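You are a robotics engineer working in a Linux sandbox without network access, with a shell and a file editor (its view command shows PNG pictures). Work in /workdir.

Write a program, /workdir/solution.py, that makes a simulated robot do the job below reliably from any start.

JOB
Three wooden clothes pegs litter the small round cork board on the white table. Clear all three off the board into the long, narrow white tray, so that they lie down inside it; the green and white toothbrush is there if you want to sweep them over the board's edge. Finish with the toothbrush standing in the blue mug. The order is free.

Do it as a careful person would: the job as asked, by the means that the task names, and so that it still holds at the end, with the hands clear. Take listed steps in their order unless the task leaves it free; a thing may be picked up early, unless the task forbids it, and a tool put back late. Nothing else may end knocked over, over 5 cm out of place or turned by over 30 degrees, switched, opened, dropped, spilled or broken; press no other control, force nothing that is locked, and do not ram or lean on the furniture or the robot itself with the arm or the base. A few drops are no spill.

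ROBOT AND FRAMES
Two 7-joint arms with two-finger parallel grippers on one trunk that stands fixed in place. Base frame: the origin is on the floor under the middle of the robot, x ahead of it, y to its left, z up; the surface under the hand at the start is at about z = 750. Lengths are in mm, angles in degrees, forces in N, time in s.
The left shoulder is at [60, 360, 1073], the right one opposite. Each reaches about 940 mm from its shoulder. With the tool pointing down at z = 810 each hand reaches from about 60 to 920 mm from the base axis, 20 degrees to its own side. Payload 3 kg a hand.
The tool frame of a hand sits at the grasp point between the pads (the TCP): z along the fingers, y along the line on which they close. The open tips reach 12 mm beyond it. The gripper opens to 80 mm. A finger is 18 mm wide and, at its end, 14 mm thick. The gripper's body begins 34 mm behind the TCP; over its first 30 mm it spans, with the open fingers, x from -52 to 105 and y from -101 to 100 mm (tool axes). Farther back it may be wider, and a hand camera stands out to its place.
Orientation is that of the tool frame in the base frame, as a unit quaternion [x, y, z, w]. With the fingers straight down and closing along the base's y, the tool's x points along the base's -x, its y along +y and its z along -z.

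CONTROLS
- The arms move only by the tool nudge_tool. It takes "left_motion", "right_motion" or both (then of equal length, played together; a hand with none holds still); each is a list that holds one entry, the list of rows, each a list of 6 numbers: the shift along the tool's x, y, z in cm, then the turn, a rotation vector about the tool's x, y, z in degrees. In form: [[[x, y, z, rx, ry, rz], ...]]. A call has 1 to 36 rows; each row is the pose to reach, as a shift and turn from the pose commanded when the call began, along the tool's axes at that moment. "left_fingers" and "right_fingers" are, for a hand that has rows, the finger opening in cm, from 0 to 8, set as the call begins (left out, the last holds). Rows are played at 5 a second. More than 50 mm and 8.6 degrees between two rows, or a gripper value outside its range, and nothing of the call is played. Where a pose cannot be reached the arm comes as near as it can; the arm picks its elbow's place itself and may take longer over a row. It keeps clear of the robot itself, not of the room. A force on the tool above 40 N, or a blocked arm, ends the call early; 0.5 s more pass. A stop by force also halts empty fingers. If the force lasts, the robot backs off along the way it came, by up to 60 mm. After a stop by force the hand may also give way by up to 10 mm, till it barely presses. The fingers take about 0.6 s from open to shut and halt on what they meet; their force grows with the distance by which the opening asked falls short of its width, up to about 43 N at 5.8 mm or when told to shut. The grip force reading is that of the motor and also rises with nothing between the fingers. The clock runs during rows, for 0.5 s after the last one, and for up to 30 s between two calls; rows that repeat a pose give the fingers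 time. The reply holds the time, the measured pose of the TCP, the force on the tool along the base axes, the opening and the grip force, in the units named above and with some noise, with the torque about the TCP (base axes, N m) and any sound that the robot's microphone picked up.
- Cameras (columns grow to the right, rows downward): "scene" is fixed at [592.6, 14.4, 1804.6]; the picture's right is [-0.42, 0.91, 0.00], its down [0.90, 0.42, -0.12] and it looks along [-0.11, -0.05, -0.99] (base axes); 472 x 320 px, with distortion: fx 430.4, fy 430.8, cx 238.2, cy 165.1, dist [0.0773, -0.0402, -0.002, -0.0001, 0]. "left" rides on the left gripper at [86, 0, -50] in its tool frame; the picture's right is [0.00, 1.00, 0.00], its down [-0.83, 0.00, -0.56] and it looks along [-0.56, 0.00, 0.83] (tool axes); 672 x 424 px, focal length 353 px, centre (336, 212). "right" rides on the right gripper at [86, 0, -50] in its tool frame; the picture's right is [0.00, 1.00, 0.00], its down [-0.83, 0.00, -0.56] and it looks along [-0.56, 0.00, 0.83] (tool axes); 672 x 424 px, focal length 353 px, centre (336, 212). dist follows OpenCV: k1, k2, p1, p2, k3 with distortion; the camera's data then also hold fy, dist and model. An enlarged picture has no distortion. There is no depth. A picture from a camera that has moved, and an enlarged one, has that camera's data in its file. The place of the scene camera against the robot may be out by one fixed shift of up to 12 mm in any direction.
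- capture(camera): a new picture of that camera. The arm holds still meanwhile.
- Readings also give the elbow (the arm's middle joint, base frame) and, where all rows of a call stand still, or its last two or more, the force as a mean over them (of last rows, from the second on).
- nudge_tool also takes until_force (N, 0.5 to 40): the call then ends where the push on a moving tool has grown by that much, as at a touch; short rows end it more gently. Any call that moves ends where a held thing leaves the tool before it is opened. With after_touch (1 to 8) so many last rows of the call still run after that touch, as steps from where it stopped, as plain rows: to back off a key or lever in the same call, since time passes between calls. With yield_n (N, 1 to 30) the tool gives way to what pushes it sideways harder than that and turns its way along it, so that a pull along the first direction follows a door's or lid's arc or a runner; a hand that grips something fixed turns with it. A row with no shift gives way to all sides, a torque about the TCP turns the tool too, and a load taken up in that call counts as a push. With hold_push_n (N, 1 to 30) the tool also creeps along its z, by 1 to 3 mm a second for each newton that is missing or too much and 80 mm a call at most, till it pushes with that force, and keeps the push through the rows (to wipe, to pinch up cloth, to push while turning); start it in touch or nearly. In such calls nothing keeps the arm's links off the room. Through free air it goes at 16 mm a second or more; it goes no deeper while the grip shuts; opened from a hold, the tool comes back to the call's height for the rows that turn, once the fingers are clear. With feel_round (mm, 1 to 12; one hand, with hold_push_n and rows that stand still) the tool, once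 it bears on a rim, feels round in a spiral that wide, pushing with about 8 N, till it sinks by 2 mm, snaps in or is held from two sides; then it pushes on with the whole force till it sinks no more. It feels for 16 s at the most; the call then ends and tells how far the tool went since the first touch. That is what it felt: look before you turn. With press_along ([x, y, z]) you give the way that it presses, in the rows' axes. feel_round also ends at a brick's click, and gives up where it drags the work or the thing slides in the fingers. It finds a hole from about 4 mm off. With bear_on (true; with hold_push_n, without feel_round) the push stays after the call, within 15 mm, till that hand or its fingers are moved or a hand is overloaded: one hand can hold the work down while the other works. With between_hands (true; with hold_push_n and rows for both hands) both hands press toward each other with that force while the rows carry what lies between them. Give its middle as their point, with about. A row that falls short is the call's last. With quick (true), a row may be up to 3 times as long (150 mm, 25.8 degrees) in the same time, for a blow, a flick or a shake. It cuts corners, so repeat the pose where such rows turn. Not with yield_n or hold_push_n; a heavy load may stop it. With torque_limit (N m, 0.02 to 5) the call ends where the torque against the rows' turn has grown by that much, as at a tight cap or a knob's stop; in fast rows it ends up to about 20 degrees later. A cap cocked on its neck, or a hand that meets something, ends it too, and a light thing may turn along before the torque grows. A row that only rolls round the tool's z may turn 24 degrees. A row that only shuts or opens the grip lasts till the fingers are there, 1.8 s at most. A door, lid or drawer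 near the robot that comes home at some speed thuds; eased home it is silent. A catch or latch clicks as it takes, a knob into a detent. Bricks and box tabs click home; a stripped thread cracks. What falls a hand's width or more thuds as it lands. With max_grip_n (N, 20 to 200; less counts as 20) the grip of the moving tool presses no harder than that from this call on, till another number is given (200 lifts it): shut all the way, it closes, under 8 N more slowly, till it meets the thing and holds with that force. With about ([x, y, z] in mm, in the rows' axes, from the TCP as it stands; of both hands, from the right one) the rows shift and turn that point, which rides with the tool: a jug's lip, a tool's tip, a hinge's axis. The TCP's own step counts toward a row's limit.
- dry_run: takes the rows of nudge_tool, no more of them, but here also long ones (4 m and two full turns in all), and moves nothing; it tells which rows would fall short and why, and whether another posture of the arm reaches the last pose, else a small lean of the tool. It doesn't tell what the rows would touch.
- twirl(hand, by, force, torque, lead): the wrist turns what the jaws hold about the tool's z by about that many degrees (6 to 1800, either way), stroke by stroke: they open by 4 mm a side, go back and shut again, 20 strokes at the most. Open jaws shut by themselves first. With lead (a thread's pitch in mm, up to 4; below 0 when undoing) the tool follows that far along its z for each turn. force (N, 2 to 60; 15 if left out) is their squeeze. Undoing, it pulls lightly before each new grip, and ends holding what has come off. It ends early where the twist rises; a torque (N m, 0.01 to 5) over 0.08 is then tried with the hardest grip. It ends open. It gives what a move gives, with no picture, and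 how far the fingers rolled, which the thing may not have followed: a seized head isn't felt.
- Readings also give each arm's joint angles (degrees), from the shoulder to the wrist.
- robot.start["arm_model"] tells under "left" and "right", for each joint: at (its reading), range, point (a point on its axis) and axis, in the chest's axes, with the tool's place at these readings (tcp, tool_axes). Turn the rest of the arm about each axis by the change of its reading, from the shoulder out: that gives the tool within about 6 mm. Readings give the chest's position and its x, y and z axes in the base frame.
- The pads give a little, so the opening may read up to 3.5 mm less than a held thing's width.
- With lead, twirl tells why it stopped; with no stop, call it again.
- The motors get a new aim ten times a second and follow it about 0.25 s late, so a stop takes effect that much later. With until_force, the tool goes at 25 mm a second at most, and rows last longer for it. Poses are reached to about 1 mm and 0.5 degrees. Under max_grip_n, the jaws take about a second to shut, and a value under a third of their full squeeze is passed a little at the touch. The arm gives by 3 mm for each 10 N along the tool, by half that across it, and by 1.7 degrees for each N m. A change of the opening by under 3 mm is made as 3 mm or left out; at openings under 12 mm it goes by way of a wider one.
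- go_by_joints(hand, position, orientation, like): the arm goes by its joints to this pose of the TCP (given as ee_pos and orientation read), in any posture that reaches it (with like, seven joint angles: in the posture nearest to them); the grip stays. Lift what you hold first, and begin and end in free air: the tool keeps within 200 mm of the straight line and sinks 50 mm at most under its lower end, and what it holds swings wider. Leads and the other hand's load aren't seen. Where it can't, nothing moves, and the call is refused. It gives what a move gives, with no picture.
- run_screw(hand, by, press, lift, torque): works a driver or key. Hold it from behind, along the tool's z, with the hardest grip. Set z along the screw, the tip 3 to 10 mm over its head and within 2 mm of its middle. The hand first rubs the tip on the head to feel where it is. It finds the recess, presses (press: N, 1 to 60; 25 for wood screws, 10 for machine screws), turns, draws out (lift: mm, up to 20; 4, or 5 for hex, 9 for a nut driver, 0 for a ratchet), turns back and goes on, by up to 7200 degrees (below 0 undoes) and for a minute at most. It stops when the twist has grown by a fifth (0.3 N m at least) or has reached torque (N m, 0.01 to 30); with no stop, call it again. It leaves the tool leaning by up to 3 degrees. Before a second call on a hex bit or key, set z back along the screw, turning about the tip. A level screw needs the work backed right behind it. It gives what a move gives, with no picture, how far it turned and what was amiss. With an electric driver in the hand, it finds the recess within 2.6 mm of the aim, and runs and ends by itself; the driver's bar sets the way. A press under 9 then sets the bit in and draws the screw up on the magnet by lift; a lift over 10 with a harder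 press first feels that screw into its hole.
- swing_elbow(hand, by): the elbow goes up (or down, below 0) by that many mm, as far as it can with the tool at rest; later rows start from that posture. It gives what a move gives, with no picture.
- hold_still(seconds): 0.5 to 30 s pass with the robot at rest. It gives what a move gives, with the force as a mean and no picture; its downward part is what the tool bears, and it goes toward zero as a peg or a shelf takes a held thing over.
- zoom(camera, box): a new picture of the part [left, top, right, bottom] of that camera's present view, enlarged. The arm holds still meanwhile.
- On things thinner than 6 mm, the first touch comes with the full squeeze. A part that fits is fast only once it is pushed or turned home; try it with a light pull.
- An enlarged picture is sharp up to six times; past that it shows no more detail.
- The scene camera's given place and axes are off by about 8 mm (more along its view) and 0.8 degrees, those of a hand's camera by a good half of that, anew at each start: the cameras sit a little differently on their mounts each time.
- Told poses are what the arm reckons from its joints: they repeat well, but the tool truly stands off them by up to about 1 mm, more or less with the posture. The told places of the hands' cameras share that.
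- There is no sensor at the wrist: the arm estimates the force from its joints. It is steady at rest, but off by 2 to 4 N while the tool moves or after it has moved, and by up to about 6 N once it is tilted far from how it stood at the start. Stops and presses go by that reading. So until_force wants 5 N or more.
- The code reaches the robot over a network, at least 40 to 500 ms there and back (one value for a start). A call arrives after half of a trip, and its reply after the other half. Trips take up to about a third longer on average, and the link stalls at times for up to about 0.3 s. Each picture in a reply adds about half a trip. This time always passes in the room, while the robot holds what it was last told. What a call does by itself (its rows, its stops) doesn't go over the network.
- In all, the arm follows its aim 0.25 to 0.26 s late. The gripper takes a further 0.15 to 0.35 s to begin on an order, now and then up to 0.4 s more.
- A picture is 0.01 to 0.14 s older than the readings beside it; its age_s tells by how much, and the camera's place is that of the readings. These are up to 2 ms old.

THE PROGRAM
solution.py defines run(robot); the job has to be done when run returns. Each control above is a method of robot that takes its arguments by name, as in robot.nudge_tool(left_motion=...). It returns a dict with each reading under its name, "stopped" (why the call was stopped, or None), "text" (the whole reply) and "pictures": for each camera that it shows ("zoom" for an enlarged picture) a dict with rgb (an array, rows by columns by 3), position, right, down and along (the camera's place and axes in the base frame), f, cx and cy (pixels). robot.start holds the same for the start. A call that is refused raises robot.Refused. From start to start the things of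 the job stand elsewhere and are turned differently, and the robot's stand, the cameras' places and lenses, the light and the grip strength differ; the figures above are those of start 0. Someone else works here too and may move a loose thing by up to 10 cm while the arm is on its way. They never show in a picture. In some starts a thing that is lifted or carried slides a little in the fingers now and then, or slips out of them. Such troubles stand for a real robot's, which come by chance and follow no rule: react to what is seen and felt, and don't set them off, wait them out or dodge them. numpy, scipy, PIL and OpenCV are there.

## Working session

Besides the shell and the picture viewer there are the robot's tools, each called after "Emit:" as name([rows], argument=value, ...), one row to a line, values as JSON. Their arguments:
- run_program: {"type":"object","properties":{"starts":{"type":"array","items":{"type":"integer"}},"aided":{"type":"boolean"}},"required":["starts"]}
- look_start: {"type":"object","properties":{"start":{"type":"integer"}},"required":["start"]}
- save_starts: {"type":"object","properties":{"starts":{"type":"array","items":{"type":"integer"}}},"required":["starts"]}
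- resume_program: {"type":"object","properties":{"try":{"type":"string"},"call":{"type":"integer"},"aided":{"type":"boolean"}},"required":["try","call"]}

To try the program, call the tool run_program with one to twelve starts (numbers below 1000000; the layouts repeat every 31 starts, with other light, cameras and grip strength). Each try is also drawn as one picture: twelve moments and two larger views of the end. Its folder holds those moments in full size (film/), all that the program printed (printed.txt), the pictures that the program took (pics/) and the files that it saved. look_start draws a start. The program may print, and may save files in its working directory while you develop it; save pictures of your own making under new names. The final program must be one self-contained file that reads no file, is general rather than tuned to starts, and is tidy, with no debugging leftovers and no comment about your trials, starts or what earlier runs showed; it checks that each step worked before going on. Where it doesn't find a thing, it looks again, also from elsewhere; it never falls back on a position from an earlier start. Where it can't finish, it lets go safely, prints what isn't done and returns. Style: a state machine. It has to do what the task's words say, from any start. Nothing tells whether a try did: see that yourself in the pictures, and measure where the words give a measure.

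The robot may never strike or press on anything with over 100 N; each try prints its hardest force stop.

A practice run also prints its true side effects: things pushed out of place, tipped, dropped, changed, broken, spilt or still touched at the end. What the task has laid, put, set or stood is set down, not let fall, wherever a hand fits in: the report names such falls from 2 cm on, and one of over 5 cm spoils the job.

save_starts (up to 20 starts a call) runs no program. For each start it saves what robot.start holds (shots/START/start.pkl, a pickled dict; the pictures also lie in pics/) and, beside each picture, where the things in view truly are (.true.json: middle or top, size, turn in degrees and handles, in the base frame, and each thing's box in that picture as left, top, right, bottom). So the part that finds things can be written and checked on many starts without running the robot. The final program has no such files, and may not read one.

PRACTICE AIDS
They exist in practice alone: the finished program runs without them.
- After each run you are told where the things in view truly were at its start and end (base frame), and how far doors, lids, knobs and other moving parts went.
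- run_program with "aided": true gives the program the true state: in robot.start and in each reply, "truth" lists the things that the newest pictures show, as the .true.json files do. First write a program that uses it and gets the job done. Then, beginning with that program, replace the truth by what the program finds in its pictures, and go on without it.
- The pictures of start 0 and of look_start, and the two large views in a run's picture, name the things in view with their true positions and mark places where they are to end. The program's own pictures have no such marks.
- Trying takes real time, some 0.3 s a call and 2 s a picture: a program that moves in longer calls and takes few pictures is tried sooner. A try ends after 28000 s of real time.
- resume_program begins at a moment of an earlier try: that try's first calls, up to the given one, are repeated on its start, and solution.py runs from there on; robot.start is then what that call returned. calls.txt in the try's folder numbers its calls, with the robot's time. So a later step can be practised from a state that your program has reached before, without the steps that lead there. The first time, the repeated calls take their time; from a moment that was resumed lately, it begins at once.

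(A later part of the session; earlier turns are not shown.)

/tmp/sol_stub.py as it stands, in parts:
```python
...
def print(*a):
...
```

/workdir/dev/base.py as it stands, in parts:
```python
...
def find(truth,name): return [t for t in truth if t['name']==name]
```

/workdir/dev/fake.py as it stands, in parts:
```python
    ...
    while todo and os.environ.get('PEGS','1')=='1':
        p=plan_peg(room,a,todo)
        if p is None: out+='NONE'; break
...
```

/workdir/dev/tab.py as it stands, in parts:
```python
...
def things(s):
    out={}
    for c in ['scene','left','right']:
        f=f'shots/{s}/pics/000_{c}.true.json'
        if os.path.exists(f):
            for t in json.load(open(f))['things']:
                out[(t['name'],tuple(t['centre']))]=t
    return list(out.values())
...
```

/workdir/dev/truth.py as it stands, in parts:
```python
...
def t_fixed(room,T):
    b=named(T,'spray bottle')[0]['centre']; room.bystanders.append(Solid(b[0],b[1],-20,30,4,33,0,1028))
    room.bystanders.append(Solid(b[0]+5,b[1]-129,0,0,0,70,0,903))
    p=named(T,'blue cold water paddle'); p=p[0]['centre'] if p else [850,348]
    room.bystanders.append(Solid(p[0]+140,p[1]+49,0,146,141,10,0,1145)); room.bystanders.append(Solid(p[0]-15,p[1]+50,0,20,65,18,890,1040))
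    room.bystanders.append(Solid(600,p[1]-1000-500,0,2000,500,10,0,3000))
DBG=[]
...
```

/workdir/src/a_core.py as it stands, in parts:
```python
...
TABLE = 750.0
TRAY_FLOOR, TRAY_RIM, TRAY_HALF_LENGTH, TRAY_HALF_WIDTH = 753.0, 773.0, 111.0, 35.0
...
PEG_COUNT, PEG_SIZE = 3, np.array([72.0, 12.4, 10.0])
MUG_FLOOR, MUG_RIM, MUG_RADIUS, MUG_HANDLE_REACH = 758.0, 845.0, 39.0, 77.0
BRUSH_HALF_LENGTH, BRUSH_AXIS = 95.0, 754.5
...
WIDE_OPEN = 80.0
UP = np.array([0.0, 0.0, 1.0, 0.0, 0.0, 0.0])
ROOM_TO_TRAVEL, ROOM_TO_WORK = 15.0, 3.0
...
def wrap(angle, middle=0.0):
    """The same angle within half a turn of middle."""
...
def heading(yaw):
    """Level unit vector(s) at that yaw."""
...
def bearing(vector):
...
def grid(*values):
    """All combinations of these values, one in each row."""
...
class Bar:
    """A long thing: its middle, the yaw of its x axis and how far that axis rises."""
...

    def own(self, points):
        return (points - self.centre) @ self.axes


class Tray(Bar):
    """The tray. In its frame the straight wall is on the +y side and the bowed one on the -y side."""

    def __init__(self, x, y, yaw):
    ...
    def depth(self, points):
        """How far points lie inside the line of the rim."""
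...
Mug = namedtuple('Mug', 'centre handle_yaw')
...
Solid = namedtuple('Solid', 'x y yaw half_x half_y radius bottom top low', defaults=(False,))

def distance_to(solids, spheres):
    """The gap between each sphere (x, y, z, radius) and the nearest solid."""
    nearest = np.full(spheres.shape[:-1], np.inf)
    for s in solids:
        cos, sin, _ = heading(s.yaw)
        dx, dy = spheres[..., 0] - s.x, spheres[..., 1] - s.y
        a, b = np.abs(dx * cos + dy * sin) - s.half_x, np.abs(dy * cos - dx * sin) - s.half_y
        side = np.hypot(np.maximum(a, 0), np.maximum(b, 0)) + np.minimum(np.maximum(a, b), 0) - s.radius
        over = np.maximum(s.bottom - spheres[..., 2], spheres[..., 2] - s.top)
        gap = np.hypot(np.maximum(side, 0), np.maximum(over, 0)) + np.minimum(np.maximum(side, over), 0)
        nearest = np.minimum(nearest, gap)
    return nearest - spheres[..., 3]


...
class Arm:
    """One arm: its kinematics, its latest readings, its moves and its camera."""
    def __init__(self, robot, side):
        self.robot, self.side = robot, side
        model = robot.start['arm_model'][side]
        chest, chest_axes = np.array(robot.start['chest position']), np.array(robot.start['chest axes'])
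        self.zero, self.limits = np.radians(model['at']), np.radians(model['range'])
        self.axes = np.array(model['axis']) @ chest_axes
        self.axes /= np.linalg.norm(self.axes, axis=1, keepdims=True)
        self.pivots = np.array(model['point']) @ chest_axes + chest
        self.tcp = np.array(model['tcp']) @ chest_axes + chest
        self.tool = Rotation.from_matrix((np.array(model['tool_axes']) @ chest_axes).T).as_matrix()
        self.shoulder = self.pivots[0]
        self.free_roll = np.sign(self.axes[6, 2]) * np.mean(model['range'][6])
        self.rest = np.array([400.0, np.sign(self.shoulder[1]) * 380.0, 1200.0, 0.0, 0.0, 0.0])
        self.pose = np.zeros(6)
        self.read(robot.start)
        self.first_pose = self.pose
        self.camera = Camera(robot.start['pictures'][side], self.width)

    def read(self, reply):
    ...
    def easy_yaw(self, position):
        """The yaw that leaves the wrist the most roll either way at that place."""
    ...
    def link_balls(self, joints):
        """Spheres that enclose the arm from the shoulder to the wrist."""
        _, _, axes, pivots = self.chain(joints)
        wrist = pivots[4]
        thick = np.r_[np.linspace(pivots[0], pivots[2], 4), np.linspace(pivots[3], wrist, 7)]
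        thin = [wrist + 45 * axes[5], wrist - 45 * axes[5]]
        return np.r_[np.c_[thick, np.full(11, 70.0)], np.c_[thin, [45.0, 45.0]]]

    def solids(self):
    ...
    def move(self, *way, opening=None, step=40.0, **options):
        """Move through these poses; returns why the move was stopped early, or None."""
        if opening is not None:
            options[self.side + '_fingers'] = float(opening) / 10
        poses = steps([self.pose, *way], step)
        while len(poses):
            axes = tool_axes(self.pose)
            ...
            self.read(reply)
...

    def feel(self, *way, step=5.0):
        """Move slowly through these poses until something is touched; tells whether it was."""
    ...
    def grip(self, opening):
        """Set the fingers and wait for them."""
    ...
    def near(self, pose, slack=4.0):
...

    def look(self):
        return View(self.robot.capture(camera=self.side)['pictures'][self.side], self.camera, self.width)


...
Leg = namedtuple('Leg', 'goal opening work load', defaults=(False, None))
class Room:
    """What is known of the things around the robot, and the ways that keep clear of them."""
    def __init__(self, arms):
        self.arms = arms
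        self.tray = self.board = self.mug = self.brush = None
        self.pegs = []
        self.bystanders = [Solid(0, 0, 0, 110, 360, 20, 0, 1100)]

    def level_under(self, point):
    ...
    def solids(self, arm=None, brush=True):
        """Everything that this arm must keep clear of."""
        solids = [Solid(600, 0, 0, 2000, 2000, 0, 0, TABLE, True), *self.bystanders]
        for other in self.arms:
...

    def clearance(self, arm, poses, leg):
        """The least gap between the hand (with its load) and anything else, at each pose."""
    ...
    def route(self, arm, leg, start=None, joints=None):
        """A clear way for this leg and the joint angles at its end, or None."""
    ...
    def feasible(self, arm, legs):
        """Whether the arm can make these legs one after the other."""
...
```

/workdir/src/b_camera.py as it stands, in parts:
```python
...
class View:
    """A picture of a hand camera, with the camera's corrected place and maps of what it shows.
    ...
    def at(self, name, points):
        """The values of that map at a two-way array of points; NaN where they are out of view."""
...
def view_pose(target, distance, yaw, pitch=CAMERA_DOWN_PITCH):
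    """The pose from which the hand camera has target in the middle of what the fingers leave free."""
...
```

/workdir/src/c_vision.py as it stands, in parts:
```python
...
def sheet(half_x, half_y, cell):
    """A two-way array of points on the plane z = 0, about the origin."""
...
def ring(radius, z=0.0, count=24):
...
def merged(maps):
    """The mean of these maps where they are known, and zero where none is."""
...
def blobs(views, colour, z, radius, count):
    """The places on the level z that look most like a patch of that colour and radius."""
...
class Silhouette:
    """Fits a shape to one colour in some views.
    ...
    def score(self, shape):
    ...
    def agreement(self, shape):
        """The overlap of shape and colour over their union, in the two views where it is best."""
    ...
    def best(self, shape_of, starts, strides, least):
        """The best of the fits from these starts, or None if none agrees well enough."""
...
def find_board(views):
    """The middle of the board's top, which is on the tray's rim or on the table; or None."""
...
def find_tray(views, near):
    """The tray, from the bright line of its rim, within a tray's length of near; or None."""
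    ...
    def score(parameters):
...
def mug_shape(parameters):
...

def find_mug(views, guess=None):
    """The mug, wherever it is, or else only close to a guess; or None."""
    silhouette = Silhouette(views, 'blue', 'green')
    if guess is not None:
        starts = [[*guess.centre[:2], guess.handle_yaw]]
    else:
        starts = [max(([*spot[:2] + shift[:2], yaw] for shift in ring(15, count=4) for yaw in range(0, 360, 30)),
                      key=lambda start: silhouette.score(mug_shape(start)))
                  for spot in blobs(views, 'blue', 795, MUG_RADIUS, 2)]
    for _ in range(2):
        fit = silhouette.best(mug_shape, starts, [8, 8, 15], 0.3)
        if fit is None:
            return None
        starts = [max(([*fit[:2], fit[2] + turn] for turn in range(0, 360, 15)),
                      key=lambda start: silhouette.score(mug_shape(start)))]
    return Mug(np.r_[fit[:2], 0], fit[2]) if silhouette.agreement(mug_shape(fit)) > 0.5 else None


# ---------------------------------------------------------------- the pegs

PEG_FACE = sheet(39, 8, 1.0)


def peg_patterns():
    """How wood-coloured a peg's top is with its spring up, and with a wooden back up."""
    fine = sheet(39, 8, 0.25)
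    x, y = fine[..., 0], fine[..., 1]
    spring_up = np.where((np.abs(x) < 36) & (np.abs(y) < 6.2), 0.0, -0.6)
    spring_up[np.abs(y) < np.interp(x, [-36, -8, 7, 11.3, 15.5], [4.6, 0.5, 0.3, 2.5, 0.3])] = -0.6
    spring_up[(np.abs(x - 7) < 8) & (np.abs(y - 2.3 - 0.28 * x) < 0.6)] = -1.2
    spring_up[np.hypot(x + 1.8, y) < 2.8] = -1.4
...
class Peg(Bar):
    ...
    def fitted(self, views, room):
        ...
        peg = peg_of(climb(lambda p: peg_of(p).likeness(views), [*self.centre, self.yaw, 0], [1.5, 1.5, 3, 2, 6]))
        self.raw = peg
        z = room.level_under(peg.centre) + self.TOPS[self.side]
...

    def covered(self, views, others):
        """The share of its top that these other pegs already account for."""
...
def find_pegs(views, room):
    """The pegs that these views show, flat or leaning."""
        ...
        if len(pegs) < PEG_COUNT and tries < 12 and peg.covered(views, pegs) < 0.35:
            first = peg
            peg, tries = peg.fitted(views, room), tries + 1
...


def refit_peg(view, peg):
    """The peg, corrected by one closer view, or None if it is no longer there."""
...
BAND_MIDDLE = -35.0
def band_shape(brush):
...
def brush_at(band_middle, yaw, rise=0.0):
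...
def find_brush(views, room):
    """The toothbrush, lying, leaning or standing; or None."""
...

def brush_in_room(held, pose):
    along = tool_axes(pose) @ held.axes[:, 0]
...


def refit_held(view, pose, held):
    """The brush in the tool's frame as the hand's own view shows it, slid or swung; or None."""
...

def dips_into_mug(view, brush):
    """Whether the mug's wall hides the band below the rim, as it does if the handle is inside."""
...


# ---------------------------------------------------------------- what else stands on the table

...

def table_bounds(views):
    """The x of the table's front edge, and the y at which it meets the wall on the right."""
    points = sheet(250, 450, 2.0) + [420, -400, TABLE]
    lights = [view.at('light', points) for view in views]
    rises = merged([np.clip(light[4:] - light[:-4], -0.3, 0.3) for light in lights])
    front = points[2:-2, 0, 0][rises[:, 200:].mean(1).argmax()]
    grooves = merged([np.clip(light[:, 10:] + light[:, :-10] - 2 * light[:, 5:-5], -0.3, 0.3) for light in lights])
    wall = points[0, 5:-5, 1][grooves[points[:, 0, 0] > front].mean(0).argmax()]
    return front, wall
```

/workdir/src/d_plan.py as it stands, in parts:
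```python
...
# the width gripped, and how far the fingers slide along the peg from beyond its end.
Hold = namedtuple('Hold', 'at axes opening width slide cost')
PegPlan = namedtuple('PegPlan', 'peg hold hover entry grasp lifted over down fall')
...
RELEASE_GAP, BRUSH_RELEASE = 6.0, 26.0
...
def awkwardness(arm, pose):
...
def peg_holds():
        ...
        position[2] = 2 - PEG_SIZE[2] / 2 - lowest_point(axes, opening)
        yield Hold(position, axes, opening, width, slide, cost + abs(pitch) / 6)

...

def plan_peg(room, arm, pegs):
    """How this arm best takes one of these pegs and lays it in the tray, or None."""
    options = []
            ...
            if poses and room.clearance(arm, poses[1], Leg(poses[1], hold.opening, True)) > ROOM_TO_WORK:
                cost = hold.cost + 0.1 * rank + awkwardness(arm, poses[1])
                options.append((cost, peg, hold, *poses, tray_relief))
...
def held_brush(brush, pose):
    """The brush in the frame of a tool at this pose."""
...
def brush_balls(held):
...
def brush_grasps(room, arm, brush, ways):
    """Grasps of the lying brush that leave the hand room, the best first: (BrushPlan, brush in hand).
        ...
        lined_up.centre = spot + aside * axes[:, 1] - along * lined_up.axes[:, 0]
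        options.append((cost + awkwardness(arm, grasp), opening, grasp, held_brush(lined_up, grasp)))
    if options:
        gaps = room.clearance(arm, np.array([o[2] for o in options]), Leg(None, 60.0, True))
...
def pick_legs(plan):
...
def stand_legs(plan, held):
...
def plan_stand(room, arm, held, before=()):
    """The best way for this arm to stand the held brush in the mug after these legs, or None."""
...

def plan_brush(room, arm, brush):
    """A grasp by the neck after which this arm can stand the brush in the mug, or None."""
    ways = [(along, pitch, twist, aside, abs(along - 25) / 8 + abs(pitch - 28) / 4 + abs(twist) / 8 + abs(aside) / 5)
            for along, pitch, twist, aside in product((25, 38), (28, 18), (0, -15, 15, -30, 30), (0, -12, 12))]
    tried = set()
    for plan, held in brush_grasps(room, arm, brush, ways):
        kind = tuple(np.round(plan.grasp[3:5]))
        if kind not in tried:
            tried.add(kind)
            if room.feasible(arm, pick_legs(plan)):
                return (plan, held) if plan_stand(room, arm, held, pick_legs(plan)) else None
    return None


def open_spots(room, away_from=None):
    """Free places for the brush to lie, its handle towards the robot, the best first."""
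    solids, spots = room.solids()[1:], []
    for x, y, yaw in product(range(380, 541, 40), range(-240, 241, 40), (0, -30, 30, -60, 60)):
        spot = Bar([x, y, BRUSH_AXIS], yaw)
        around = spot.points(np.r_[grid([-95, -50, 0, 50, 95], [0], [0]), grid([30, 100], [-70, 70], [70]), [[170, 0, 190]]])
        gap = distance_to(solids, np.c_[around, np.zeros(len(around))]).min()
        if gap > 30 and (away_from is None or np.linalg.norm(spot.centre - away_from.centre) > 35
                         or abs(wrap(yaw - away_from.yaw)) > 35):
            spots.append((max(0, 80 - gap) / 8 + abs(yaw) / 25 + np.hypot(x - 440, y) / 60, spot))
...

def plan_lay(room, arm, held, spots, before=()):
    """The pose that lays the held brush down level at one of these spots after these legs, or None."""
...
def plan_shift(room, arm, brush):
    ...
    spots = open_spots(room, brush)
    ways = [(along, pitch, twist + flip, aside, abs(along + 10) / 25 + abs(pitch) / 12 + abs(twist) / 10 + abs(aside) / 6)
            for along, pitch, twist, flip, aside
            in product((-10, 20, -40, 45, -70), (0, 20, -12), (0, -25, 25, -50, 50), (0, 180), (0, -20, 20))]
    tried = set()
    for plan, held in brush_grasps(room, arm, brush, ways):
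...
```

View /workdir/view/a.png

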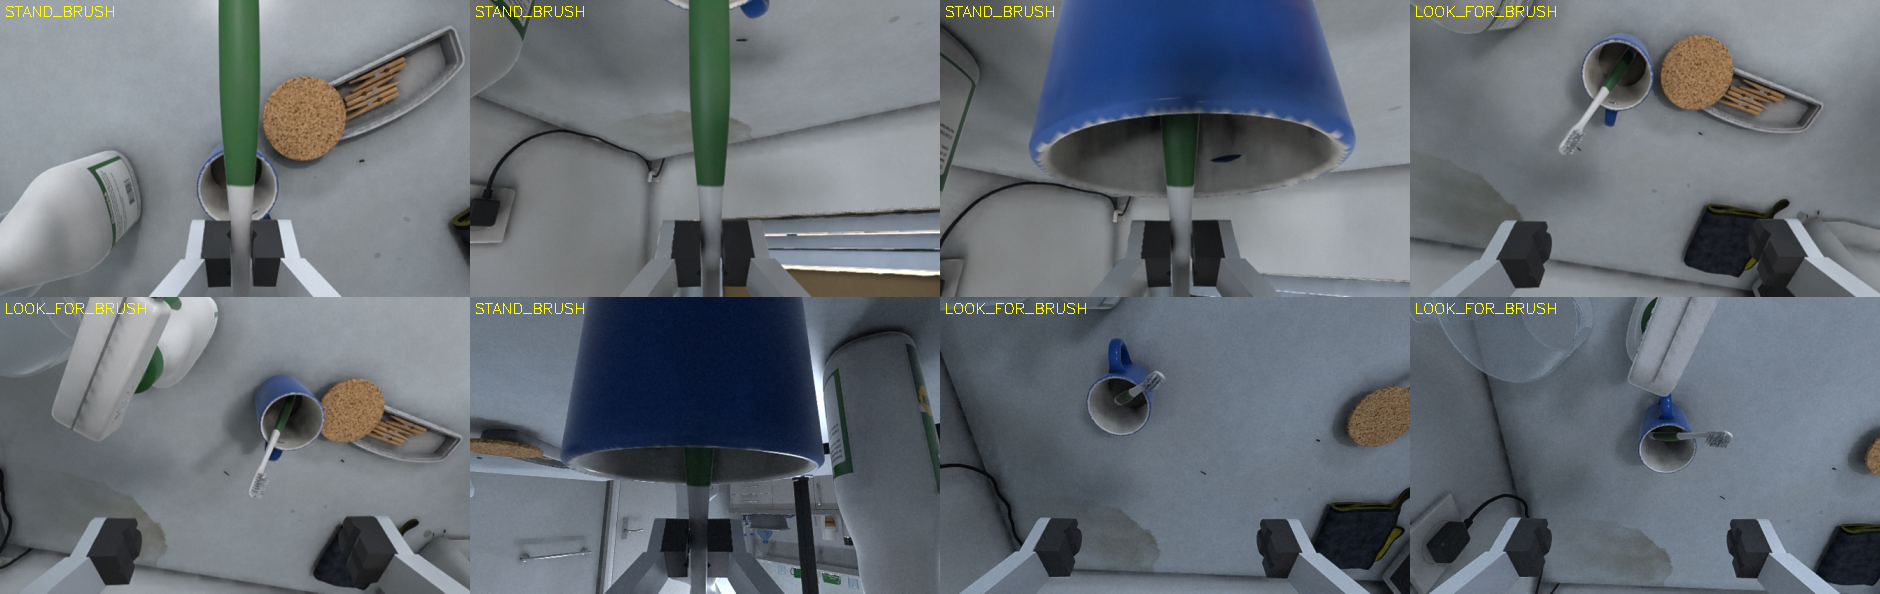

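```bash
cd /workdir && cp -r src /tmp/src_before_wiring && python - <<'E'
def sub(s,a,b,n=1):
    assert s.count(a)>=1,a
    return s.replace(a,b)
# ---------------- core
p='src/a_core.py'; s=open(p).read()
s=sub(s,"self.rest = np.array([400.0, np.sign(self.shoulder[1]) * 380.0, 1200.0, 0.0, 0.0, 0.0])","self.rest = np.array([480.0, np.sign(self.shoulder[1]) * 340.0, 1180.0, 0.0, 0.0, 0.0])")
s=sub(s,'''        wrist = pivots[4]
        thick = np.r_[np.linspace(pivots[0], pivots[2], 4), np.linspace(pivots[3], wrist, 7)]
        thin = [wrist + 45 * axes[5], wrist - 45 * axes[5]]
        return np.r_[np.c_[thick, np.full(11, 70.0)], np.c_[thin, [45.0, 45.0]]]
''','''        elbow, wrist = pivots[3], pivots[4]
        middles = np.r_[np.linspace(pivots[0], pivots[2], 4), np.linspace(elbow, wrist, 7),
                        elbow + np.outer([-65, 65], axes[3]), wrist + np.outer([-45, 45], axes[5])]
        return np.c_[middles, np.repeat([70.0, 65.0, 45.0], [11, 2, 2])]
''')
s=sub(s,'''    def look(self):
        return View(''','''    def look(self):
        self.read(self.robot.hold_still(seconds=0.5))
        return View(''')
s=sub(s,'''    def own(self, points):
        return (points - self.centre) @ self.axes
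''','''    def own(self, points):
        return (points - self.centre) @ self.axes

    def shift_to(self, other, pose):
        """How a pose has to change to keep its place on this thing if the thing is really at other."""
        return np.r_[other.points(self.own(pose[:3])) - pose[:3], other.yaw - self.yaw, 0, 0]
''')
s=sub(s,'''

def distance_to(''','''TRUNK = Solid(0, 0, 0, 110, 360, 20, 0, 1100)


def distance_to(''')
s=sub(s,'''        self.tray = self.board = self.mug = self.brush = None
        self.pegs = []
        self.bystanders = [Solid(0, 0, 0, 110, 360, 20, 0, 1100)]
''','''        self.tray = self.board = self.mug = self.brush = self.table_front = None
        self.pegs, self.bystanders = [], []
''')
s=sub(s,"solids = [Solid(600, 0, 0, 2000, 2000, 0, 0, TABLE, True), *self.bystanders]","solids = [Solid(600, 0, 0, 2000, 2000, 0, 0, TABLE, True), TRUNK, *self.bystanders]")
open(p,'w').write(s)
# ---------------- vision
p='src/c_vision.py'; s=open(p).read()
s='\n'.join(l for l in s.split('\n') if 'DBG' not in l and l.strip() not in('self.raw = peg','first = peg'))
a=s.index('def find_mug'); b=s.index('# ---------------------------------------------------------------- the pegs')
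s=s[:a]+'''def find_mug(views, guess=None):
    """The mug, at the guess or anywhere else; or None."""
    silhouette = Silhouette(views, 'blue', 'green')
    starts = [max(([*spot[:2] + shift[:2], yaw] for shift in ring(15, count=4) for yaw in range(0, 360, 30)),
                  key=lambda start: silhouette.score(mug_shape(start)))
              for spot in blobs(views, 'blue', 795, MUG_RADIUS, 2)]
    if guess is not None:
        starts.append([*guess.centre[:2], guess.handle_yaw])
    for _ in range(2):
        fit = silhouette.best(mug_shape, starts, [8, 8, 15], 0.3)
        if fit is None:
            return None
        starts = [max(([*fit[:2], fit[2] + turn] for turn in range(0, 360, 15)),
                      key=lambda start: silhouette.score(mug_shape(start)))]
    return Mug(np.r_[fit[:2], 0], fit[2]) if silhouette.agreement(mug_shape(fit)) > 0.5 else None


def shows_mug(view, mug):
    """Whether one close view still has the mug at its place."""
    return Silhouette([view], 'blue', 'green').agreement(mug_shape([*mug.centre[:2], mug.handle_yaw])) > 0.5


def green_in_mug(views, mug):
    """Whether the brush's band is seen through the mug's opening."""
    points = sheet(MUG_RADIUS, MUG_RADIUS, 1.0)
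    opening = np.linalg.norm(points, axis=-1) < MUG_RADIUS - 6
    return any(np.nansum(view.at('green', points + mug.centre + [0, 0, MUG_RIM])[opening]) > 50 for view in views)


'''+s[b:]
a=s.index('def dips_into_mug'); b=s.index('# ---------------------------------------------------------------- what else')
s=s[:a]+s[b:]
s=sub(s,'''def brush_in_room(''','''def refit_brush(view, brush):
    """The brush, corrected sideways by one closer view, or None if it is no longer there."""
    def brush_of(parameters):
        return brush_at(brush.points([BAND_MIDDLE, parameters[0], 0]), brush.yaw + parameters[1], brush.rise)

    fit = Silhouette([view], 'green', 'blue').best(lambda p: band_shape(brush_of(p)), [[0, 0]], [2, 2], 0.6)
    return brush_of(fit) if fit is not None and np.abs(fit).max() < 7 else None


def brush_in_room(''')
a=s.index('def table_bounds')
s=s[:a]+'''def table_bounds(views):
    """The x of the table's front edge, and the wall that the table meets beyond the right shoulder."""
    points = sheet(250, 450, 2.0) + [420, -400, TABLE]
    xs, ys = points[:, 0, 0], points[0, :, 1]
    lights = [view.at('light', points) for view in views]
    rises = merged([np.clip(light[4:] - light[:-4], -0.3, 0.3) for light in lights])
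    front = xs[2:-2][rises[:, ys > -450].mean(1).argmax()]
    grooves = merged([np.clip(light[:, 10:] + light[:, :-10] - 2 * light[:, 5:-5], -0.3, 0.3) for light in lights])
    wall = ys[5:-5][grooves[xs > front][:, ys[5:-5] < -500].mean(0).argmax()]
    return front, Solid(600, wall - 500, 0, 2000, 500, 0, 0, 3000)
'''
open(p,'w').write(s)
# ---------------- plan
p='src/d_plan.py'; s=open(p).read()
s=sub(s,"Hold = namedtuple('Hold', 'at axes opening width slide cost')","Hold = namedtuple('Hold', 'kind at axes opening width slide cost')")
s=sub(s,"yield Hold(position, axes,","yield Hold((yaw, at, slide, pitch), position, axes,")
s=sub(s,'''def plan_peg(room, arm, pegs):
    """How this arm best takes one of these pegs and lays it in the tray, or None."""''','''def plan_peg(room, arm, pegs, fumbles):
    """How this arm best takes one of these pegs and lays it in the tray, or None.

    fumbles counts how often each kind of hold has just failed."""''')
s=sub(s,"cost = hold.cost + 0.1 * rank + awkwardness(arm, poses[1])","cost = hold.cost + 3 * fumbles[hold.kind] ** 2 + 0.1 * rank + awkwardness(arm, poses[1])")
s=sub(s,'''        options.append((cost + awkwardness(arm, grasp), opening, grasp, held_brush(lined_up, grasp)))
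''','''        if lined_up.centre[0] > min(brush.centre[0] - 1, room.table_front + 30):
            options.append((cost + awkwardness(arm, grasp), opening, grasp, held_brush(lined_up, grasp)))
''')
a=s.index('def plan_brush'); b=s.index('def plan_lay')
s=s[:a]+'''def plan_brush(room, arm, brush):
    """A grasp by the neck after which this arm can stand the brush in the mug, or None."""
    ways = [(along, pitch, 0, 0, abs(along - 25) / 8 + abs(pitch - 28) / 4) for along in (25, 38) for pitch in (28, 18)]
    for plan, held in brush_grasps(room, arm, brush, ways):
        if room.feasible(arm, pick_legs(plan)) and plan_stand(room, arm, held, pick_legs(plan)):
            return plan, held
    return None


def open_spots(room, away_from):
    """Free places on the table for the brush to lie, its handle towards the robot, the best first."""
    solids, spots = room.solids()[1:], []
    for inside, y, yaw in product(range(15, 140, 30), range(-240, 241, 40), (0, -30, 30, -60, 60)):
        x = room.table_front + inside + BRUSH_HALF_LENGTH * heading(yaw)[0]
        spot = Bar([x, y, BRUSH_AXIS], yaw)
        around = spot.points(np.r_[grid([-95, -50, 0, 50, 95], [0], [0]), grid([30, 100], [-70, 70], [70]), [[170, 0, 190]]])
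        gap = distance_to(solids, np.c_[around, np.zeros(len(around))]).min()
        if gap > 30 and (np.linalg.norm(spot.centre - away_from.centre) > 35 or abs(wrap(yaw - away_from.yaw)) > 35):
            spots.append((max(0, 80 - gap) / 8 + abs(yaw) / 25 + np.hypot(x - 450, y) / 60, spot))
    return [spot for _, spot in sorted(spots, key=lambda s: s[0])[:8]]


'''+s[b:]
s=sub(s,'''    ways = [(along, pitch, twist + flip, aside, abs(along + 10) / 25 + abs(pitch) / 12 + abs(twist) / 10 + abs(aside) / 6)
            for along, pitch, twist, flip, aside
            in product((-10, 20, -40, 45, -70), (0, 20, -12), (0, -25, 25, -50, 50), (0, 180), (0, -20, 20))]
''','''    stances = [(20, 0, 0), (-12, 0, 0), *product([0], (0, -25, 25, -50, 50), (0, -20, 20))]
    ways = [(along, pitch, twist + flip, aside, abs(along + 10) / 25 + abs(pitch) / 12 + abs(twist) / 10 + abs(aside) / 6)
            for along, (pitch, twist, aside), flip in product((-10, 20, -40, 45, -70), stances, (0, 180))]
''')
open(p,'w').write(s)
E
cat > src/e_job.py <<'E'


# ---------------------------------------------------------------- the job

class State(Enum):
    SURVEY = auto()
    CHOOSE_TASK = auto()
    LOOK_AT_PEGS = auto()
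    PICK_PEG = auto()
    PLACE_PEG = auto()
    LOOK_AT_BRUSH = auto()
    CHOOSE_GRASP = auto()
    PICK_BRUSH = auto()
    LAY_BRUSH = auto()
    LOOK_AT_MUG = auto()
    CARRY_BRUSH = auto()
    STAND_BRUSH = auto()
    CHECK_MUG = auto()
    FINISH = auto()


# Poses high over the left half of the table from which to survey it; the right arm mirrors them.
SURVEYS = (np.array([[420, 200, 1170, 0, 22, 0], [480, 140, 1170, 0, -8, 0], [480, 420, 1170, 0, -10, 0]], float),
           np.array([[400, 360, 1150, 0, 34, 0], [600, 300, 1180, 0, 25, 0], [480, 40, 1150, 0, 30, 0]], float))
# Sets of offsets (ahead, to the left) from which to look at a thing.
STEREO = ([(-30, -50), (30, 50)], [(-30, 50), (30, -50)])
PAST_THE_BRUSH = ([(-20, 85)], [(-20, -85)])
# Places in the tray's frame at which to look for a peg that is missing.
AROUND_THE_TRAY = ([-30, 120], [-30, -120], [-190, 0], [160, 0])
MOST_SURVEYS, MOST_PEG_LOOKS, MOST_BRUSH_LOOKS, MOST_AIMS = 3, 18, 14, 5
NECK_WIDTH = 8.0


def lies_in(tray, peg):
    ends = peg.points([[-33, 0, 0], [33, 0, 0]])
    return tray.depth(ends).min() > 3 and ends[:, 2].max() < TRAY_FLOOR + 13


def gap_between(a, b, own_point):
    """How far apart the same point is on two sightings of one thing."""
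    return np.linalg.norm(a.points(own_point) - b.points(own_point))


class Job:
    """The state machine: each state is the method of its name and returns the next state."""

    def __init__(self, robot):
        self.robot = robot
        self.arms = [Arm(robot, side) for side in ('left', 'right')]
        self.room = Room(self.arms)
        self.overview = [View(robot.start['pictures'][arm.side], arm.camera, arm.width) for arm in self.arms]
        self.arm = self.arms[1]
        self.visits, self.fumbles = Counter(), Counter()
        self.plan = self.planner = self.brush = self.held = None
        self.aims = 0
        self.pegs_done = self.brush_done = False

    def run(self):
        state = State.SURVEY
        while state is not None:
            self.visits[state] += 1
            try:
                state = getattr(self, state.name.lower())()
            except self.robot.Refused as refusal:
                print('The robot refused a call:', refusal)
                state = None if state is State.FINISH else State.FINISH

    # ---- moving and looking

    def travel(self, leg, step=40.0):
        """Take the working arm by a clear way to the leg's goal; tells whether it arrived."""
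        found = self.room.route(self.arm, leg)
        if found is None:
            return False
        holding = leg.load is not None
        stopped = self.arm.move(*found[0], opening=None if holding else leg.opening, step=step)
        return not stopped and self.arm.near(leg.goal, 8.0)

    def rest(self):
        """Take the working arm out of the way."""
        arm = self.arm
        if not arm.near(arm.rest) and not self.travel(Leg(arm.rest, WIDE_OPEN)):
            arm.feel(arm.pose + UP * max(1100 - arm.pose[2], 20), step=20.0)
            self.travel(Leg(arm.rest, WIDE_OPEN))

    def use(self, arm):
        if arm is not self.arm:
            self.rest()
            self.arm = arm

    def nearest_first(self, point):
        return sorted(self.arms, key=lambda arm: np.linalg.norm((point - arm.shoulder)[:2]))

    def look_at(self, target, distance, yaws=(), pitches=(25, 5), spreads=STEREO, load=None):
        """Views of target from above, one from each offset of the first spread that the arm can make."""
        arm = self.arm
        straight_on = bearing(target - arm.shoulder)
        yaws = sorted((wrap(yaw, arm.easy_yaw(target)) for yaw in yaws), key=lambda yaw: abs(yaw - straight_on))
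        opening = WIDE_OPEN if load is None else arm.width
        for farther, yaw, pitch, spread in product((0, 70, 160), [*yaws, straight_on, 0.0], pitches, spreads):
            pose = view_pose(target, distance + farther, yaw, pitch)
            legs = [Leg(pose + np.r_[ahead * heading(yaw) + left * heading(yaw + 90), 0, 0, 0], opening, False, load)
                    for ahead, left in spread]
            legs.sort(key=lambda leg: np.linalg.norm((leg.goal - arm.pose)[:3]))
            if (all(self.room.clearance(arm, leg.goal, leg) > ROOM_TO_TRAVEL for leg in legs)
                    and self.room.feasible(arm, legs)):
                return [arm.look() for leg in legs if self.travel(leg, 40.0 if load is None else 25.0)]
        return []

    def look_by(self, arms, target, distance, yaws=()):
        """A stereo pair of target by the first of these arms that can take one; or no views."""
        for arm in arms:
            self.use(arm)
            views = self.look_at(target, distance, yaws)
            if len(views) == 2:
                return views
        return []

    def working_arm_first(self):
        return sorted(self.arms, key=lambda arm: arm is not self.arm)

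    def sweep(self, number):
        """Views of the whole table by both arms, from one set of poses and the other in turn."""
        views = []
        for arm in self.arms:
            self.use(arm)
            mirror = [1, np.sign(arm.shoulder[1]), 1, 1, 1, 1]
            views += [arm.look() for pose in SURVEYS[number % 2] if self.travel(Leg(pose * mirror, WIDE_OPEN))]
        return views

    def holds(self, width):
        return self.arm.width > 0.5 * width

    def let_go(self, opening):
        """Open the fingers and rise clear."""
        self.arm.grip(opening)
        self.arm.feel(self.arm.pose + UP * 45, step=10.0)

    def set_down(self):
        """Lower what the hand holds until it rests on something."""
        self.arm.feel(self.arm.pose - UP * (self.arm.pose[2] - TABLE), step=3.0)
        self.arm.move(self.arm.pose + UP * 1.0)

    def brush_lost(self):
        """The brush has left the fingers: it is somewhere below, and may have hit the pegs."""
        brush = brush_in_room(self.held, self.arm.pose)
        self.brush = Bar([*brush.centre[:2], BRUSH_AXIS], brush.yaw)
        self.pegs_done = False
        self.let_go(BRUSH_RELEASE)
        return State.CHECK_MUG

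    # ---- the states: getting to know the table

    def survey(self):
        """Find the things of the job and what stands around them."""
        room = self.room
        self.overview += self.sweep(self.visits[State.SURVEY] - 1)
        views = self.overview
        if not views:
            return State.FINISH
        others = [find(views) for find in (find_sprayer, find_jug, find_dispenser)]
        room.table_front, wall = table_bounds(views)
        room.bystanders = [wall, *(solid for solids in others if solids for solid in solids)]
        room.board, room.mug = find_board(views), find_mug(views, room.mug)
        room.tray = None if room.board is None else find_tray(views, room.board)
        if not self.brush_done:
            room.brush = self.brush = find_brush(views, room)
        missing = any(thing is None for thing in (room.tray, room.mug, self.brush, *others))
        if missing and self.visits[State.SURVEY] < MOST_SURVEYS:
            return State.SURVEY
        self.overview = []
        if room.tray is not None:
            self.use(self.nearest_first(room.board)[0])
        return State.CHOOSE_TASK

    def choose_task(self):
        """The pegs come first, as long as there is hope for them."""
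        room = self.room
        room.brush = self.brush
        if not self.pegs_done and room.tray is not None and self.visits[State.LOOK_AT_PEGS] < MOST_PEG_LOOKS:
            return State.LOOK_AT_PEGS
        if not self.brush_done and room.mug is not None and self.brush is not None:
            return State.LOOK_AT_BRUSH if self.visits[State.LOOK_AT_BRUSH] < MOST_BRUSH_LOOKS else State.FINISH
        return State.FINISH

    # ---- the states: the pegs

    def look_at_pegs(self):
        """See where the pegs are, and plan the next one that does not yet lie in the tray."""
        room = self.room
        across = (room.tray.yaw + 90, room.tray.yaw - 90)
        middle = np.r_[(2 * room.tray.centre + room.board)[:2] / 3, TRAY_RIM]
        views = self.look_by(self.working_arm_first(), middle, 230, across)
        board = find_board(views) if views else None
        tray = None if board is None else find_tray(views, board)
        if tray is None:
            return State.SURVEY
        room.board, room.tray = board, tray
        mug = find_mug(views, room.mug)
        if mug is not None and (room.mug is None or np.linalg.norm(mug.centre - room.mug.centre) > 12):
            room.mug = mug
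        room.pegs = find_pegs(views, room)
        for place in AROUND_THE_TRAY:
            if len(room.pegs) < PEG_COUNT and all(lies_in(tray, peg) for peg in room.pegs):
                views = self.look_at(tray.points([*place, TRAY_RIM]), 230, across)
                room.pegs += [peg for peg in find_pegs(views, room) if peg.covered(views, room.pegs) < 0.35]
        astray = sorted((peg for peg in room.pegs if not lies_in(tray, peg)), key=lambda peg: -tray.own(peg.centre)[1])
        self.pegs_done = len(room.pegs) >= PEG_COUNT and not astray
        for arm in self.working_arm_first() if astray else ():
            self.use(arm)
            self.plan = plan_peg(room, arm, astray, self.fumbles)
            if self.plan is not None:
                return State.PICK_PEG
        return State.CHOOSE_TASK

    def pick_peg(self):
        """Look at the peg once more from close by, take it and check the width held."""
        arm, plan, hold = self.arm, self.plan, self.plan.hold
        seen = refit_peg(arm.look(), plan.peg) if self.travel(Leg(plan.hover, hold.opening)) else None
        if seen is not None:
            shift = plan.peg.shift_to(seen, plan.grasp)
            arm.move(plan.entry + shift + UP * 20)
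            arm.feel(plan.entry + shift)
            if hold.slide and arm.near(plan.entry + shift, 3.0):
                arm.feel(plan.grasp + shift)
            if arm.near(plan.grasp + shift, 3.0):
                arm.grip(0.0)
                if abs(arm.width - hold.width) < 4:
                    self.room.pegs.remove(plan.peg)
                    self.fumbles.clear()
                    return State.PLACE_PEG
            self.let_go(hold.opening)
        self.fumbles[hold.kind] += 1
        return State.CHOOSE_TASK

    def place_peg(self):
        """Carry the peg low over the tray and lay it on the floor, a little aside if something is in the way."""
        arm, plan, hold = self.arm, self.plan, self.plan.hold
        arm.move(np.r_[arm.pose[:2], plan.lifted[2], arm.pose[3:]], step=10.0)
        if self.holds(hold.width) and self.travel(Leg(plan.over, hold.width, False, np.zeros((0, 4))), step=20.0):
            for aside in (0, -3, 3, -6):
                down = plan.down + np.r_[aside * self.room.tray.axes[:, 1], 0, 0, 0]
                if aside:
                    arm.move(arm.pose + UP * 4, np.r_[down[:2], arm.pose[2] + 4, down[3:]])
                arm.feel(down + UP * 6)
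                if arm.near(down + UP * 6, 2.0):
                    arm.feel(down - UP * (3 if plan.fall < 2 else 0), step=1.0)
                if not self.holds(hold.width) or arm.pose[2] < down[2] + 7:
                    break
            arm.move(arm.pose + UP * 0.5)
        elif self.holds(hold.width):
            self.set_down()
        self.let_go(min(arm.width + RELEASE_GAP, WIDE_OPEN))
        return State.CHOOSE_TASK

    # ---- the states: the toothbrush

    def look_at_brush(self):
        """See from close by where the brush lies; search the whole table if it is not there."""
        room, band = self.room, [BAND_MIDDLE, 0, 0]
        views = self.look_by(self.nearest_first(room.mug.centre), self.brush.points([-15, 0, 0]), 270)
        found = find_brush(views, room)
        if found is not None and gap_between(found, self.brush, band) < 50:
            self.brush = found
            return State.CHOOSE_GRASP
        self.brush = found or find_brush(self.sweep(self.visits[State.LOOK_AT_BRUSH]), room) or self.brush
        return State.CHOOSE_TASK

    def choose_grasp(self):
        """Choose the arm that takes the brush to the mug, or else one that first lays it in the open."""
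        room = self.room
        room.brush = None
        choices = [(plan_brush, arm) for arm in self.nearest_first(room.mug.centre)]
        choices += [(plan_shift, arm) for arm in self.nearest_first(self.brush.centre)]
        for planner, arm in sorted(choices, key=lambda choice: self.fumbles[choice] // 2):
            self.use(arm)
            found = planner(room, arm, self.brush)
            if found is not None:
                self.planner, (self.plan, self.held) = planner, found
                return State.PICK_BRUSH
        return State.CHOOSE_TASK

    def pick_brush(self):
        """Look at the brush once more from close by, take it and check that it comes up."""
        arm, plan = self.arm, self.plan
        seen = refit_brush(arm.look(), self.brush) if self.travel(Leg(plan.hover, plan.opening)) else None
        if seen is not None:
            grasp = plan.grasp + self.brush.shift_to(seen, plan.grasp)
            arm.move(grasp + UP * 25)
            arm.feel(grasp + UP * 5)
            if arm.near(grasp + UP * 5, 2.5):
                arm.feel(grasp - UP * 4, step=1.0)
            if arm.near(grasp, 5.0):
                arm.move(arm.pose + UP * 1.0)
                arm.grip(0.0)
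                if self.holds(NECK_WIDTH):
                    arm.move(arm.pose + UP * 25, step=10.0)
                if self.holds(NECK_WIDTH):
                    self.aims = 0
                    return State.LOOK_AT_MUG if self.planner is plan_brush else State.LAY_BRUSH
            self.let_go(plan.opening)
        self.fumbles[self.planner, arm] += 1
        return State.CHOOSE_TASK

    def lay_brush(self):
        """Lay the brush down in the open, where it is easy to take."""
        arm = self.arm
        if self.planner is plan_shift:
            self.fumbles.clear()
        else:
            self.fumbles[self.planner, arm] += 2
        down = plan_lay(self.room, arm, self.held, [*open_spots(self.room, self.brush), self.brush])
        if down is not None:
            self.travel(Leg(down + UP * 30, arm.width, False, brush_balls(self.held)), step=25.0)
        if not self.holds(NECK_WIDTH):
            return self.brush_lost()
        self.set_down()
        self.brush = brush_in_room(self.held, arm.pose)
        self.let_go(40.0)
        return State.CHOOSE_TASK

    def look_at_mug(self):
        """Look past the held brush for the mug's present place."""
        room, arm = self.room, self.arm
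        yaws = [plan.down[3] for plan in [plan_stand(room, arm, self.held)] if plan is not None]
        for distance, spreads in ((230, PAST_THE_BRUSH), (330, PAST_THE_BRUSH[::-1])):
            views = self.look_at(room.mug.centre + [0, 0, MUG_RIM], distance, yaws, (0, -15, 20), spreads,
                                 brush_balls(self.held))
            if not self.holds(NECK_WIDTH):
                return self.brush_lost()
            mug = find_mug(views, room.mug) if views else None
            if mug is not None:
                room.mug, self.held = mug, refit_held(views[0], arm.pose, self.held) or self.held
                return State.CARRY_BRUSH
        return State.LAY_BRUSH

    def carry_brush(self):
        """Bring the brush upright over the mug, and see that it has not slid in the fingers."""
        arm = self.arm
        self.aims += 1
        self.plan = plan_stand(self.room, arm, self.held) if self.aims <= MOST_AIMS else None
        if self.plan is None:
            return State.LAY_BRUSH
        arrived = self.travel(stand_legs(self.plan, self.held)[0], step=25.0)
        seen = refit_held(arm.look(), arm.pose, self.held)
        if not self.holds(NECK_WIDTH):
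            return self.brush_lost()
        if seen is None:
            return State.LAY_BRUSH
        slid, self.held = gap_between(seen, self.held, [-BRUSH_HALF_LENGTH, 0, 0]), seen
        return State.STAND_BRUSH if arrived and slid < 8 else State.CARRY_BRUSH

    def stand_brush(self):
        """Lower the brush into the mug and let go once its handle is on the mug's floor."""
        arm, plan = self.arm, self.plan
        halfway = plan.down + UP * 55
        arm.feel(halfway)
        if arm.near(halfway) and shows_mug(arm.look(), self.room.mug):
            arm.feel(plan.down + UP * 8)
            if arm.near(plan.down + UP * 8, 2.5):
                arm.feel(plan.down - UP * 8, step=1.0)
        if not self.holds(NECK_WIDTH):
            return self.brush_lost()
        if not arm.near(plan.down, 16.0):
            arm.feel(plan.above)
            return State.LOOK_AT_MUG
        arm.move(arm.pose + UP * 1.0)
        self.brush = brush_in_room(self.held, arm.pose)
        arm.grip(BRUSH_RELEASE)
        arm.feel(plan.back, step=10.0)
        return State.CHECK_MUG

    def check_mug(self):
        """See whether the mug stands with the brush in it."""
        room = self.room
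        room.brush = self.brush
        views = self.look_by(self.working_arm_first(), room.mug.centre + [0, 0, MUG_RIM], 270)
        if views:
            room.mug = find_mug(views, room.mug) or room.mug
            found = find_brush(views, room)
            self.brush_done = green_in_mug(views, room.mug) and (found is None or abs(found.rise) > 25)
            self.brush = found or self.brush
        return State.CHOOSE_TASK

    def finish(self):
        """Set down whatever is still held, take the hands clear and tell what is not done."""
        if not self.pegs_done:
            print('Not done: the three pegs were not all seen lying in the tray.')
        if not self.brush_done:
            print('Not done: the toothbrush was not seen standing in the mug.')
        if self.arm.gripping and self.holds(NECK_WIDTH):
            self.set_down()
            self.let_go(min(self.arm.width + 2 * RELEASE_GAP, WIDE_OPEN))
        self.rest()
        return None


def run(robot):
    Job(robot).run()
E
python - <<'E'
p='/workdir/src/a_core.py'; s=open(p).read()
s=s.replace('''        self.pose = np.zeros(6)
''','''        self.pose, self.gripping = np.zeros(6), False
''')
s=s.replace('''            options[self.side + '_fingers'] = float(opening) / 10
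''','''            options[self.side + '_fingers'], self.gripping = float(opening) / 10, opening == 0
''')
open(p,'w').write(s)
E
cd dev && sed -i 's/room.bystanders.append(Solid(600,p\[1\]-1000-500,0,2000,500,10,0,3000))/room.bystanders.append(Solid(600,p[1]-981-500,0,2000,500,0,0,3000)); room.table_front=p[0]-551/' truth.py && sed -i 's/plan_peg(room,a,todo)/plan_peg(room,a,todo,Counter())/; s/import lib; lib.calibrate=.*//' fake.py && sed -i "s#f'shots/{s}#f'/workdir/shots/{s}#" tab.py && (python fake.py $(seq 0 2 30) > /tmp/f0 2>&1 & python fake.py $(seq 1 2 29) > /tmp/f1 2>&1; wait; cat /tmp/f0 /tmp/f1 | sort -n)
```

```text
0 l [w72 s0 y-3 p0 (18,19,0) f0] [w72 s0 y-3 p0 (30,4,2) f0] [w72 s0 y-3 p0 (14,-13,2) f6] 2.1s | shift r tw0 p0 o40 -> [409.  80.] 0; r tw0 p28 o40 OK 1.1s
1 l [w72 s0 y-3 p0 (18,19,-0) f0] [w72 s0 y-3 p0 (30,4,2) f0] [w72 s0 y-3 p0 (14,-13,2) f6] 2.1s | shift r tw-180 p0 o40 -> [362. -40.] -60; l tw0 p28 o40 OK 1.0s
2 l [w72 s0 y-1 p0 (18,19,-0) f0] [w72 s0 y-1 p0 (18,3,-0) f0] [w72 s0 y-1 p0 (22,-13,4) f3] 1.9s | shift r tw-180 p20 o40 -> [409. -80.] -0; r tw0 p18 o40 OK 1.3s
3 l [w72 s0 y-58 p0 (18,19,-0) f0] [w72 s0 y-58 p0 (30,4,2) f0] [w72 s0 y-58 p0 (14,-12,-0) f5] 2.0s | r tw0 p28 o40 OK 0.5s
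4 r [w72 s0 y117 p0 (18,19,0) f0] [w72 s0 y117 p0 (18,2,-0) f0] [w72 s0 y117 p0 (14,-14,2) f8] 2.0s | shift r tw0 p20 o40 -> [409. 160.] -0; r tw0 p28 o40 OK 1.4s
5 l [w72 s0 y-97 p0 (18,19,0) f0] [w72 s0 y-97 p0 (18,2,0) f0] [w72 s0 y-97 p0 (14,-14,2) f9] 1.9s | l tw0 p28 o40 OK 0.5s
6 l [w72 s0 y-25 p0 (18,19,-0) f0] [w72 s0 y-25 p0 (18,2,-0) f0] [w72 s0 y-25 p0 (14,-13,2) f8] 1.9s | r tw0 p28 o40 OK 0.6s
7 l [w72 s0 y-151 p0 (18,19,0) f0] [w72 s0 y-151 p0 (18,2,0) f0] [w72 s0 y-151 p0 (22,-14,4) f8] 2.2s | r tw-0 p28 o40 OK 0.5s
8 l [w72 s0 y4 p0 (22,19,0) f0] [w72 s0 y4 p0 (18,2,0) f0] [w72 s0 y4 p0 (14,-14,2) f8] 2.0s | r tw0 p28 o40 OK 1.0s
9 l [w72 s0 y-40 p0 (18,19,-0) f0] [w72 s0 y-40 p0 (18,2,-0) f0] [w72 s0 y-40 p0 (14,-14,2) f9] 2.0s | l tw0 p28 o40 OK 1.2s
10 l [w72 s0 y-87 p0 (18,19,-0) f0] [w72 s0 y-87 p0 (18,2,-0) f0] [w72 s0 y-87 p0 (18,-15,4) f8] 1.9s | r tw0 p28 o40 OK 0.4s
11 l [w72 s0 y-25 p0 (18,19,0) f0] [w72 s0 y-25 p0 (18,2,0) f0] [w72 s0 y-25 p0 (14,-13,2) f8] 2.0s | shift r tw0 p0 o40 -> [409. 120.] 0; r tw0 p28 o40 OK 1.5s
12 l [w72 s0 y-106 p0 (18,19,0) f0] [w72 s0 y-106 p0 (26,4,2) f0] [w72 s0 y-106 p0 (14,-11,0) f8] 2.1s | r tw0 p28 o40 OK 0.6s
13 r [w72 s0 y120 p0 (18,19,-0) f0] [w72 s0 y-60 p0 (18,2,0) f0] [w72 s0 y-60 p0 (14,-13,0) f9] 2.1s | r tw0 p28 o40 OK 0.4s
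14 r [w72 s0 y2 p0 (18,19,0) f0] [w72 s0 y2 p0 (22,4,2) f0] [w72 s0 y2 p0 (26,-11,4) f0] 2.0s | r tw0 p28 o40 OK 0.5s
15 l [w72 s0 y-1 p0 (18,19,-0) f0] [w72 s0 y-1 p0 (18,3,0) f0] [w72 s0 y-1 p0 (22,-13,4) f3] 2.1s | shift r tw-180 p0 o40 -> [459. -40.] 0; l tw0 p28 o40 OK 1.1s
16 l [w72 s0 y-138 p0 (18,19,0) f0] [w72 s0 y-138 p0 (18,2,0) f0] [w72 s0 y-138 p0 (18,-13,2) f8] 2.1s | shift l tw0 p0 o40 -> [439.   0.] 0; r tw0 p28 o40 OK 1.5s
17 r [w72 s0 y135 p0 (18,19,0) f0] [w72 s0 y135 p0 (18,2,0) f0] [w72 s0 y135 p0 (14,-13,0) f9] 1.9s | r tw0 p28 o40 OK 0.5s
18 l [w72 s0 y-108 p0 (22,19,0) f0] [w72 s0 y-108 p0 (18,3,-2) f0] [w72 s0 y-108 p0 (14,-14,2) f9] 2.0s | l tw0 p28 o40 OK 0.8s
19 l [w72 s0 y-4 p0 (18,19,-0) f0] [w72 s0 y-4 p0 (18,2,0) f0] [w72 s0 y-4 p0 (18,-13,2) f9] 2.0s | shift l tw0 p0 o40 -> [439.   0.] -0; l tw-0 p28 o40 OK 1.0s
20 l [w72 s0 y-38 p0 (18,19,0) f0] [w72 s0 y-38 p0 (18,2,0) f0] [w72 s0 y-38 p0 (14,-13,2) f8] 1.9s | r tw0 p28 o40 OK 0.5s
21 l [w72 s0 y-108 p0 (22,19,0) f0] [w72 s0 y-108 p0 (18,2,0) f0] [w72 s0 y-108 p0 (14,-14,2) f9] 2.1s | r tw0 p28 o40 OK 0.4s
22 l [w72 s0 y-1 p0 (18,19,-0) f0] [w72 s0 y-1 p0 (18,3,0) f0] [w72 s0 y-1 p0 (22,-13,4) f3] 1.9s | l tw0 p28 o40 OK 0.3s
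23 l [w72 s0 y-1 p0 (18,19,0) f0] [w72 s0 y-1 p0 (18,3,0) f0] [w72 s0 y-1 p0 (22,-13,4) f3] 2.0s | l tw0 p28 o40 OK 0.3s
24 l [w72 s0 y-93 p0 (18,19,0) f0] [w72 s0 y-93 p0 (30,4,2) f0] [w72 s0 y-93 p0 (14,-12,0) f4] 2.0s | l tw-0 p28 o40 OK 0.4s
25 l [w72 s0 y-22 p0 (18,19,0) f0] [w72 s0 y-22 p0 (18,2,0) f0] [w72 s0 y-22 p0 (14,-14,2) f9] 2.0s | shift r tw-180 p0 o40 -> [409. -40.] -0; r tw0 p28 o40 OK 1.0s
26 l [w72 s0 y-97 p0 (18,19,0) f0] [w72 s0 y-97 p0 (18,2,0) f0] [w72 s0 y-97 p0 (14,-14,2) f9] 1.9s | r tw0 p28 o40 OK 0.4s
27 l [w72 s0 y-160 p0 (18,19,0) f0] [w72 s0 y-160 p0 (18,2,0) f0] [w72 s0 y20 p0 (22,-14,4) f7] 2.0s | r tw0 p28 o40 OK 0.7s
28 l [w72 s0 y-1 p0 (18,19,-0) f0] [w72 s0 y-1 p0 (18,3,0) f0] [w72 s0 y-1 p0 (22,-13,4) f3] 1.9s | shift r tw-180 p20 o40 -> [396. 240.] 30; r tw0 p18 o40 OK 1.9s
29 l [w72 s0 y-66 p0 (18,19,0) f0] [w72 s0 y-66 p0 (18,2,0) f0] [w72 s0 y-66 p0 (18,-13,2) f8] 1.9s | l tw0 p28 o40 OK 0.8s
30 r [w72 s0 y174 p28 (18,20,-2) f1] [w12 s-17 y84 p15 (10,5,0) f9] [w12 s0 y84 p15 (-2,-10,0) f19] 6.8s | r tw0 p28 o40 OK 0.4s
```

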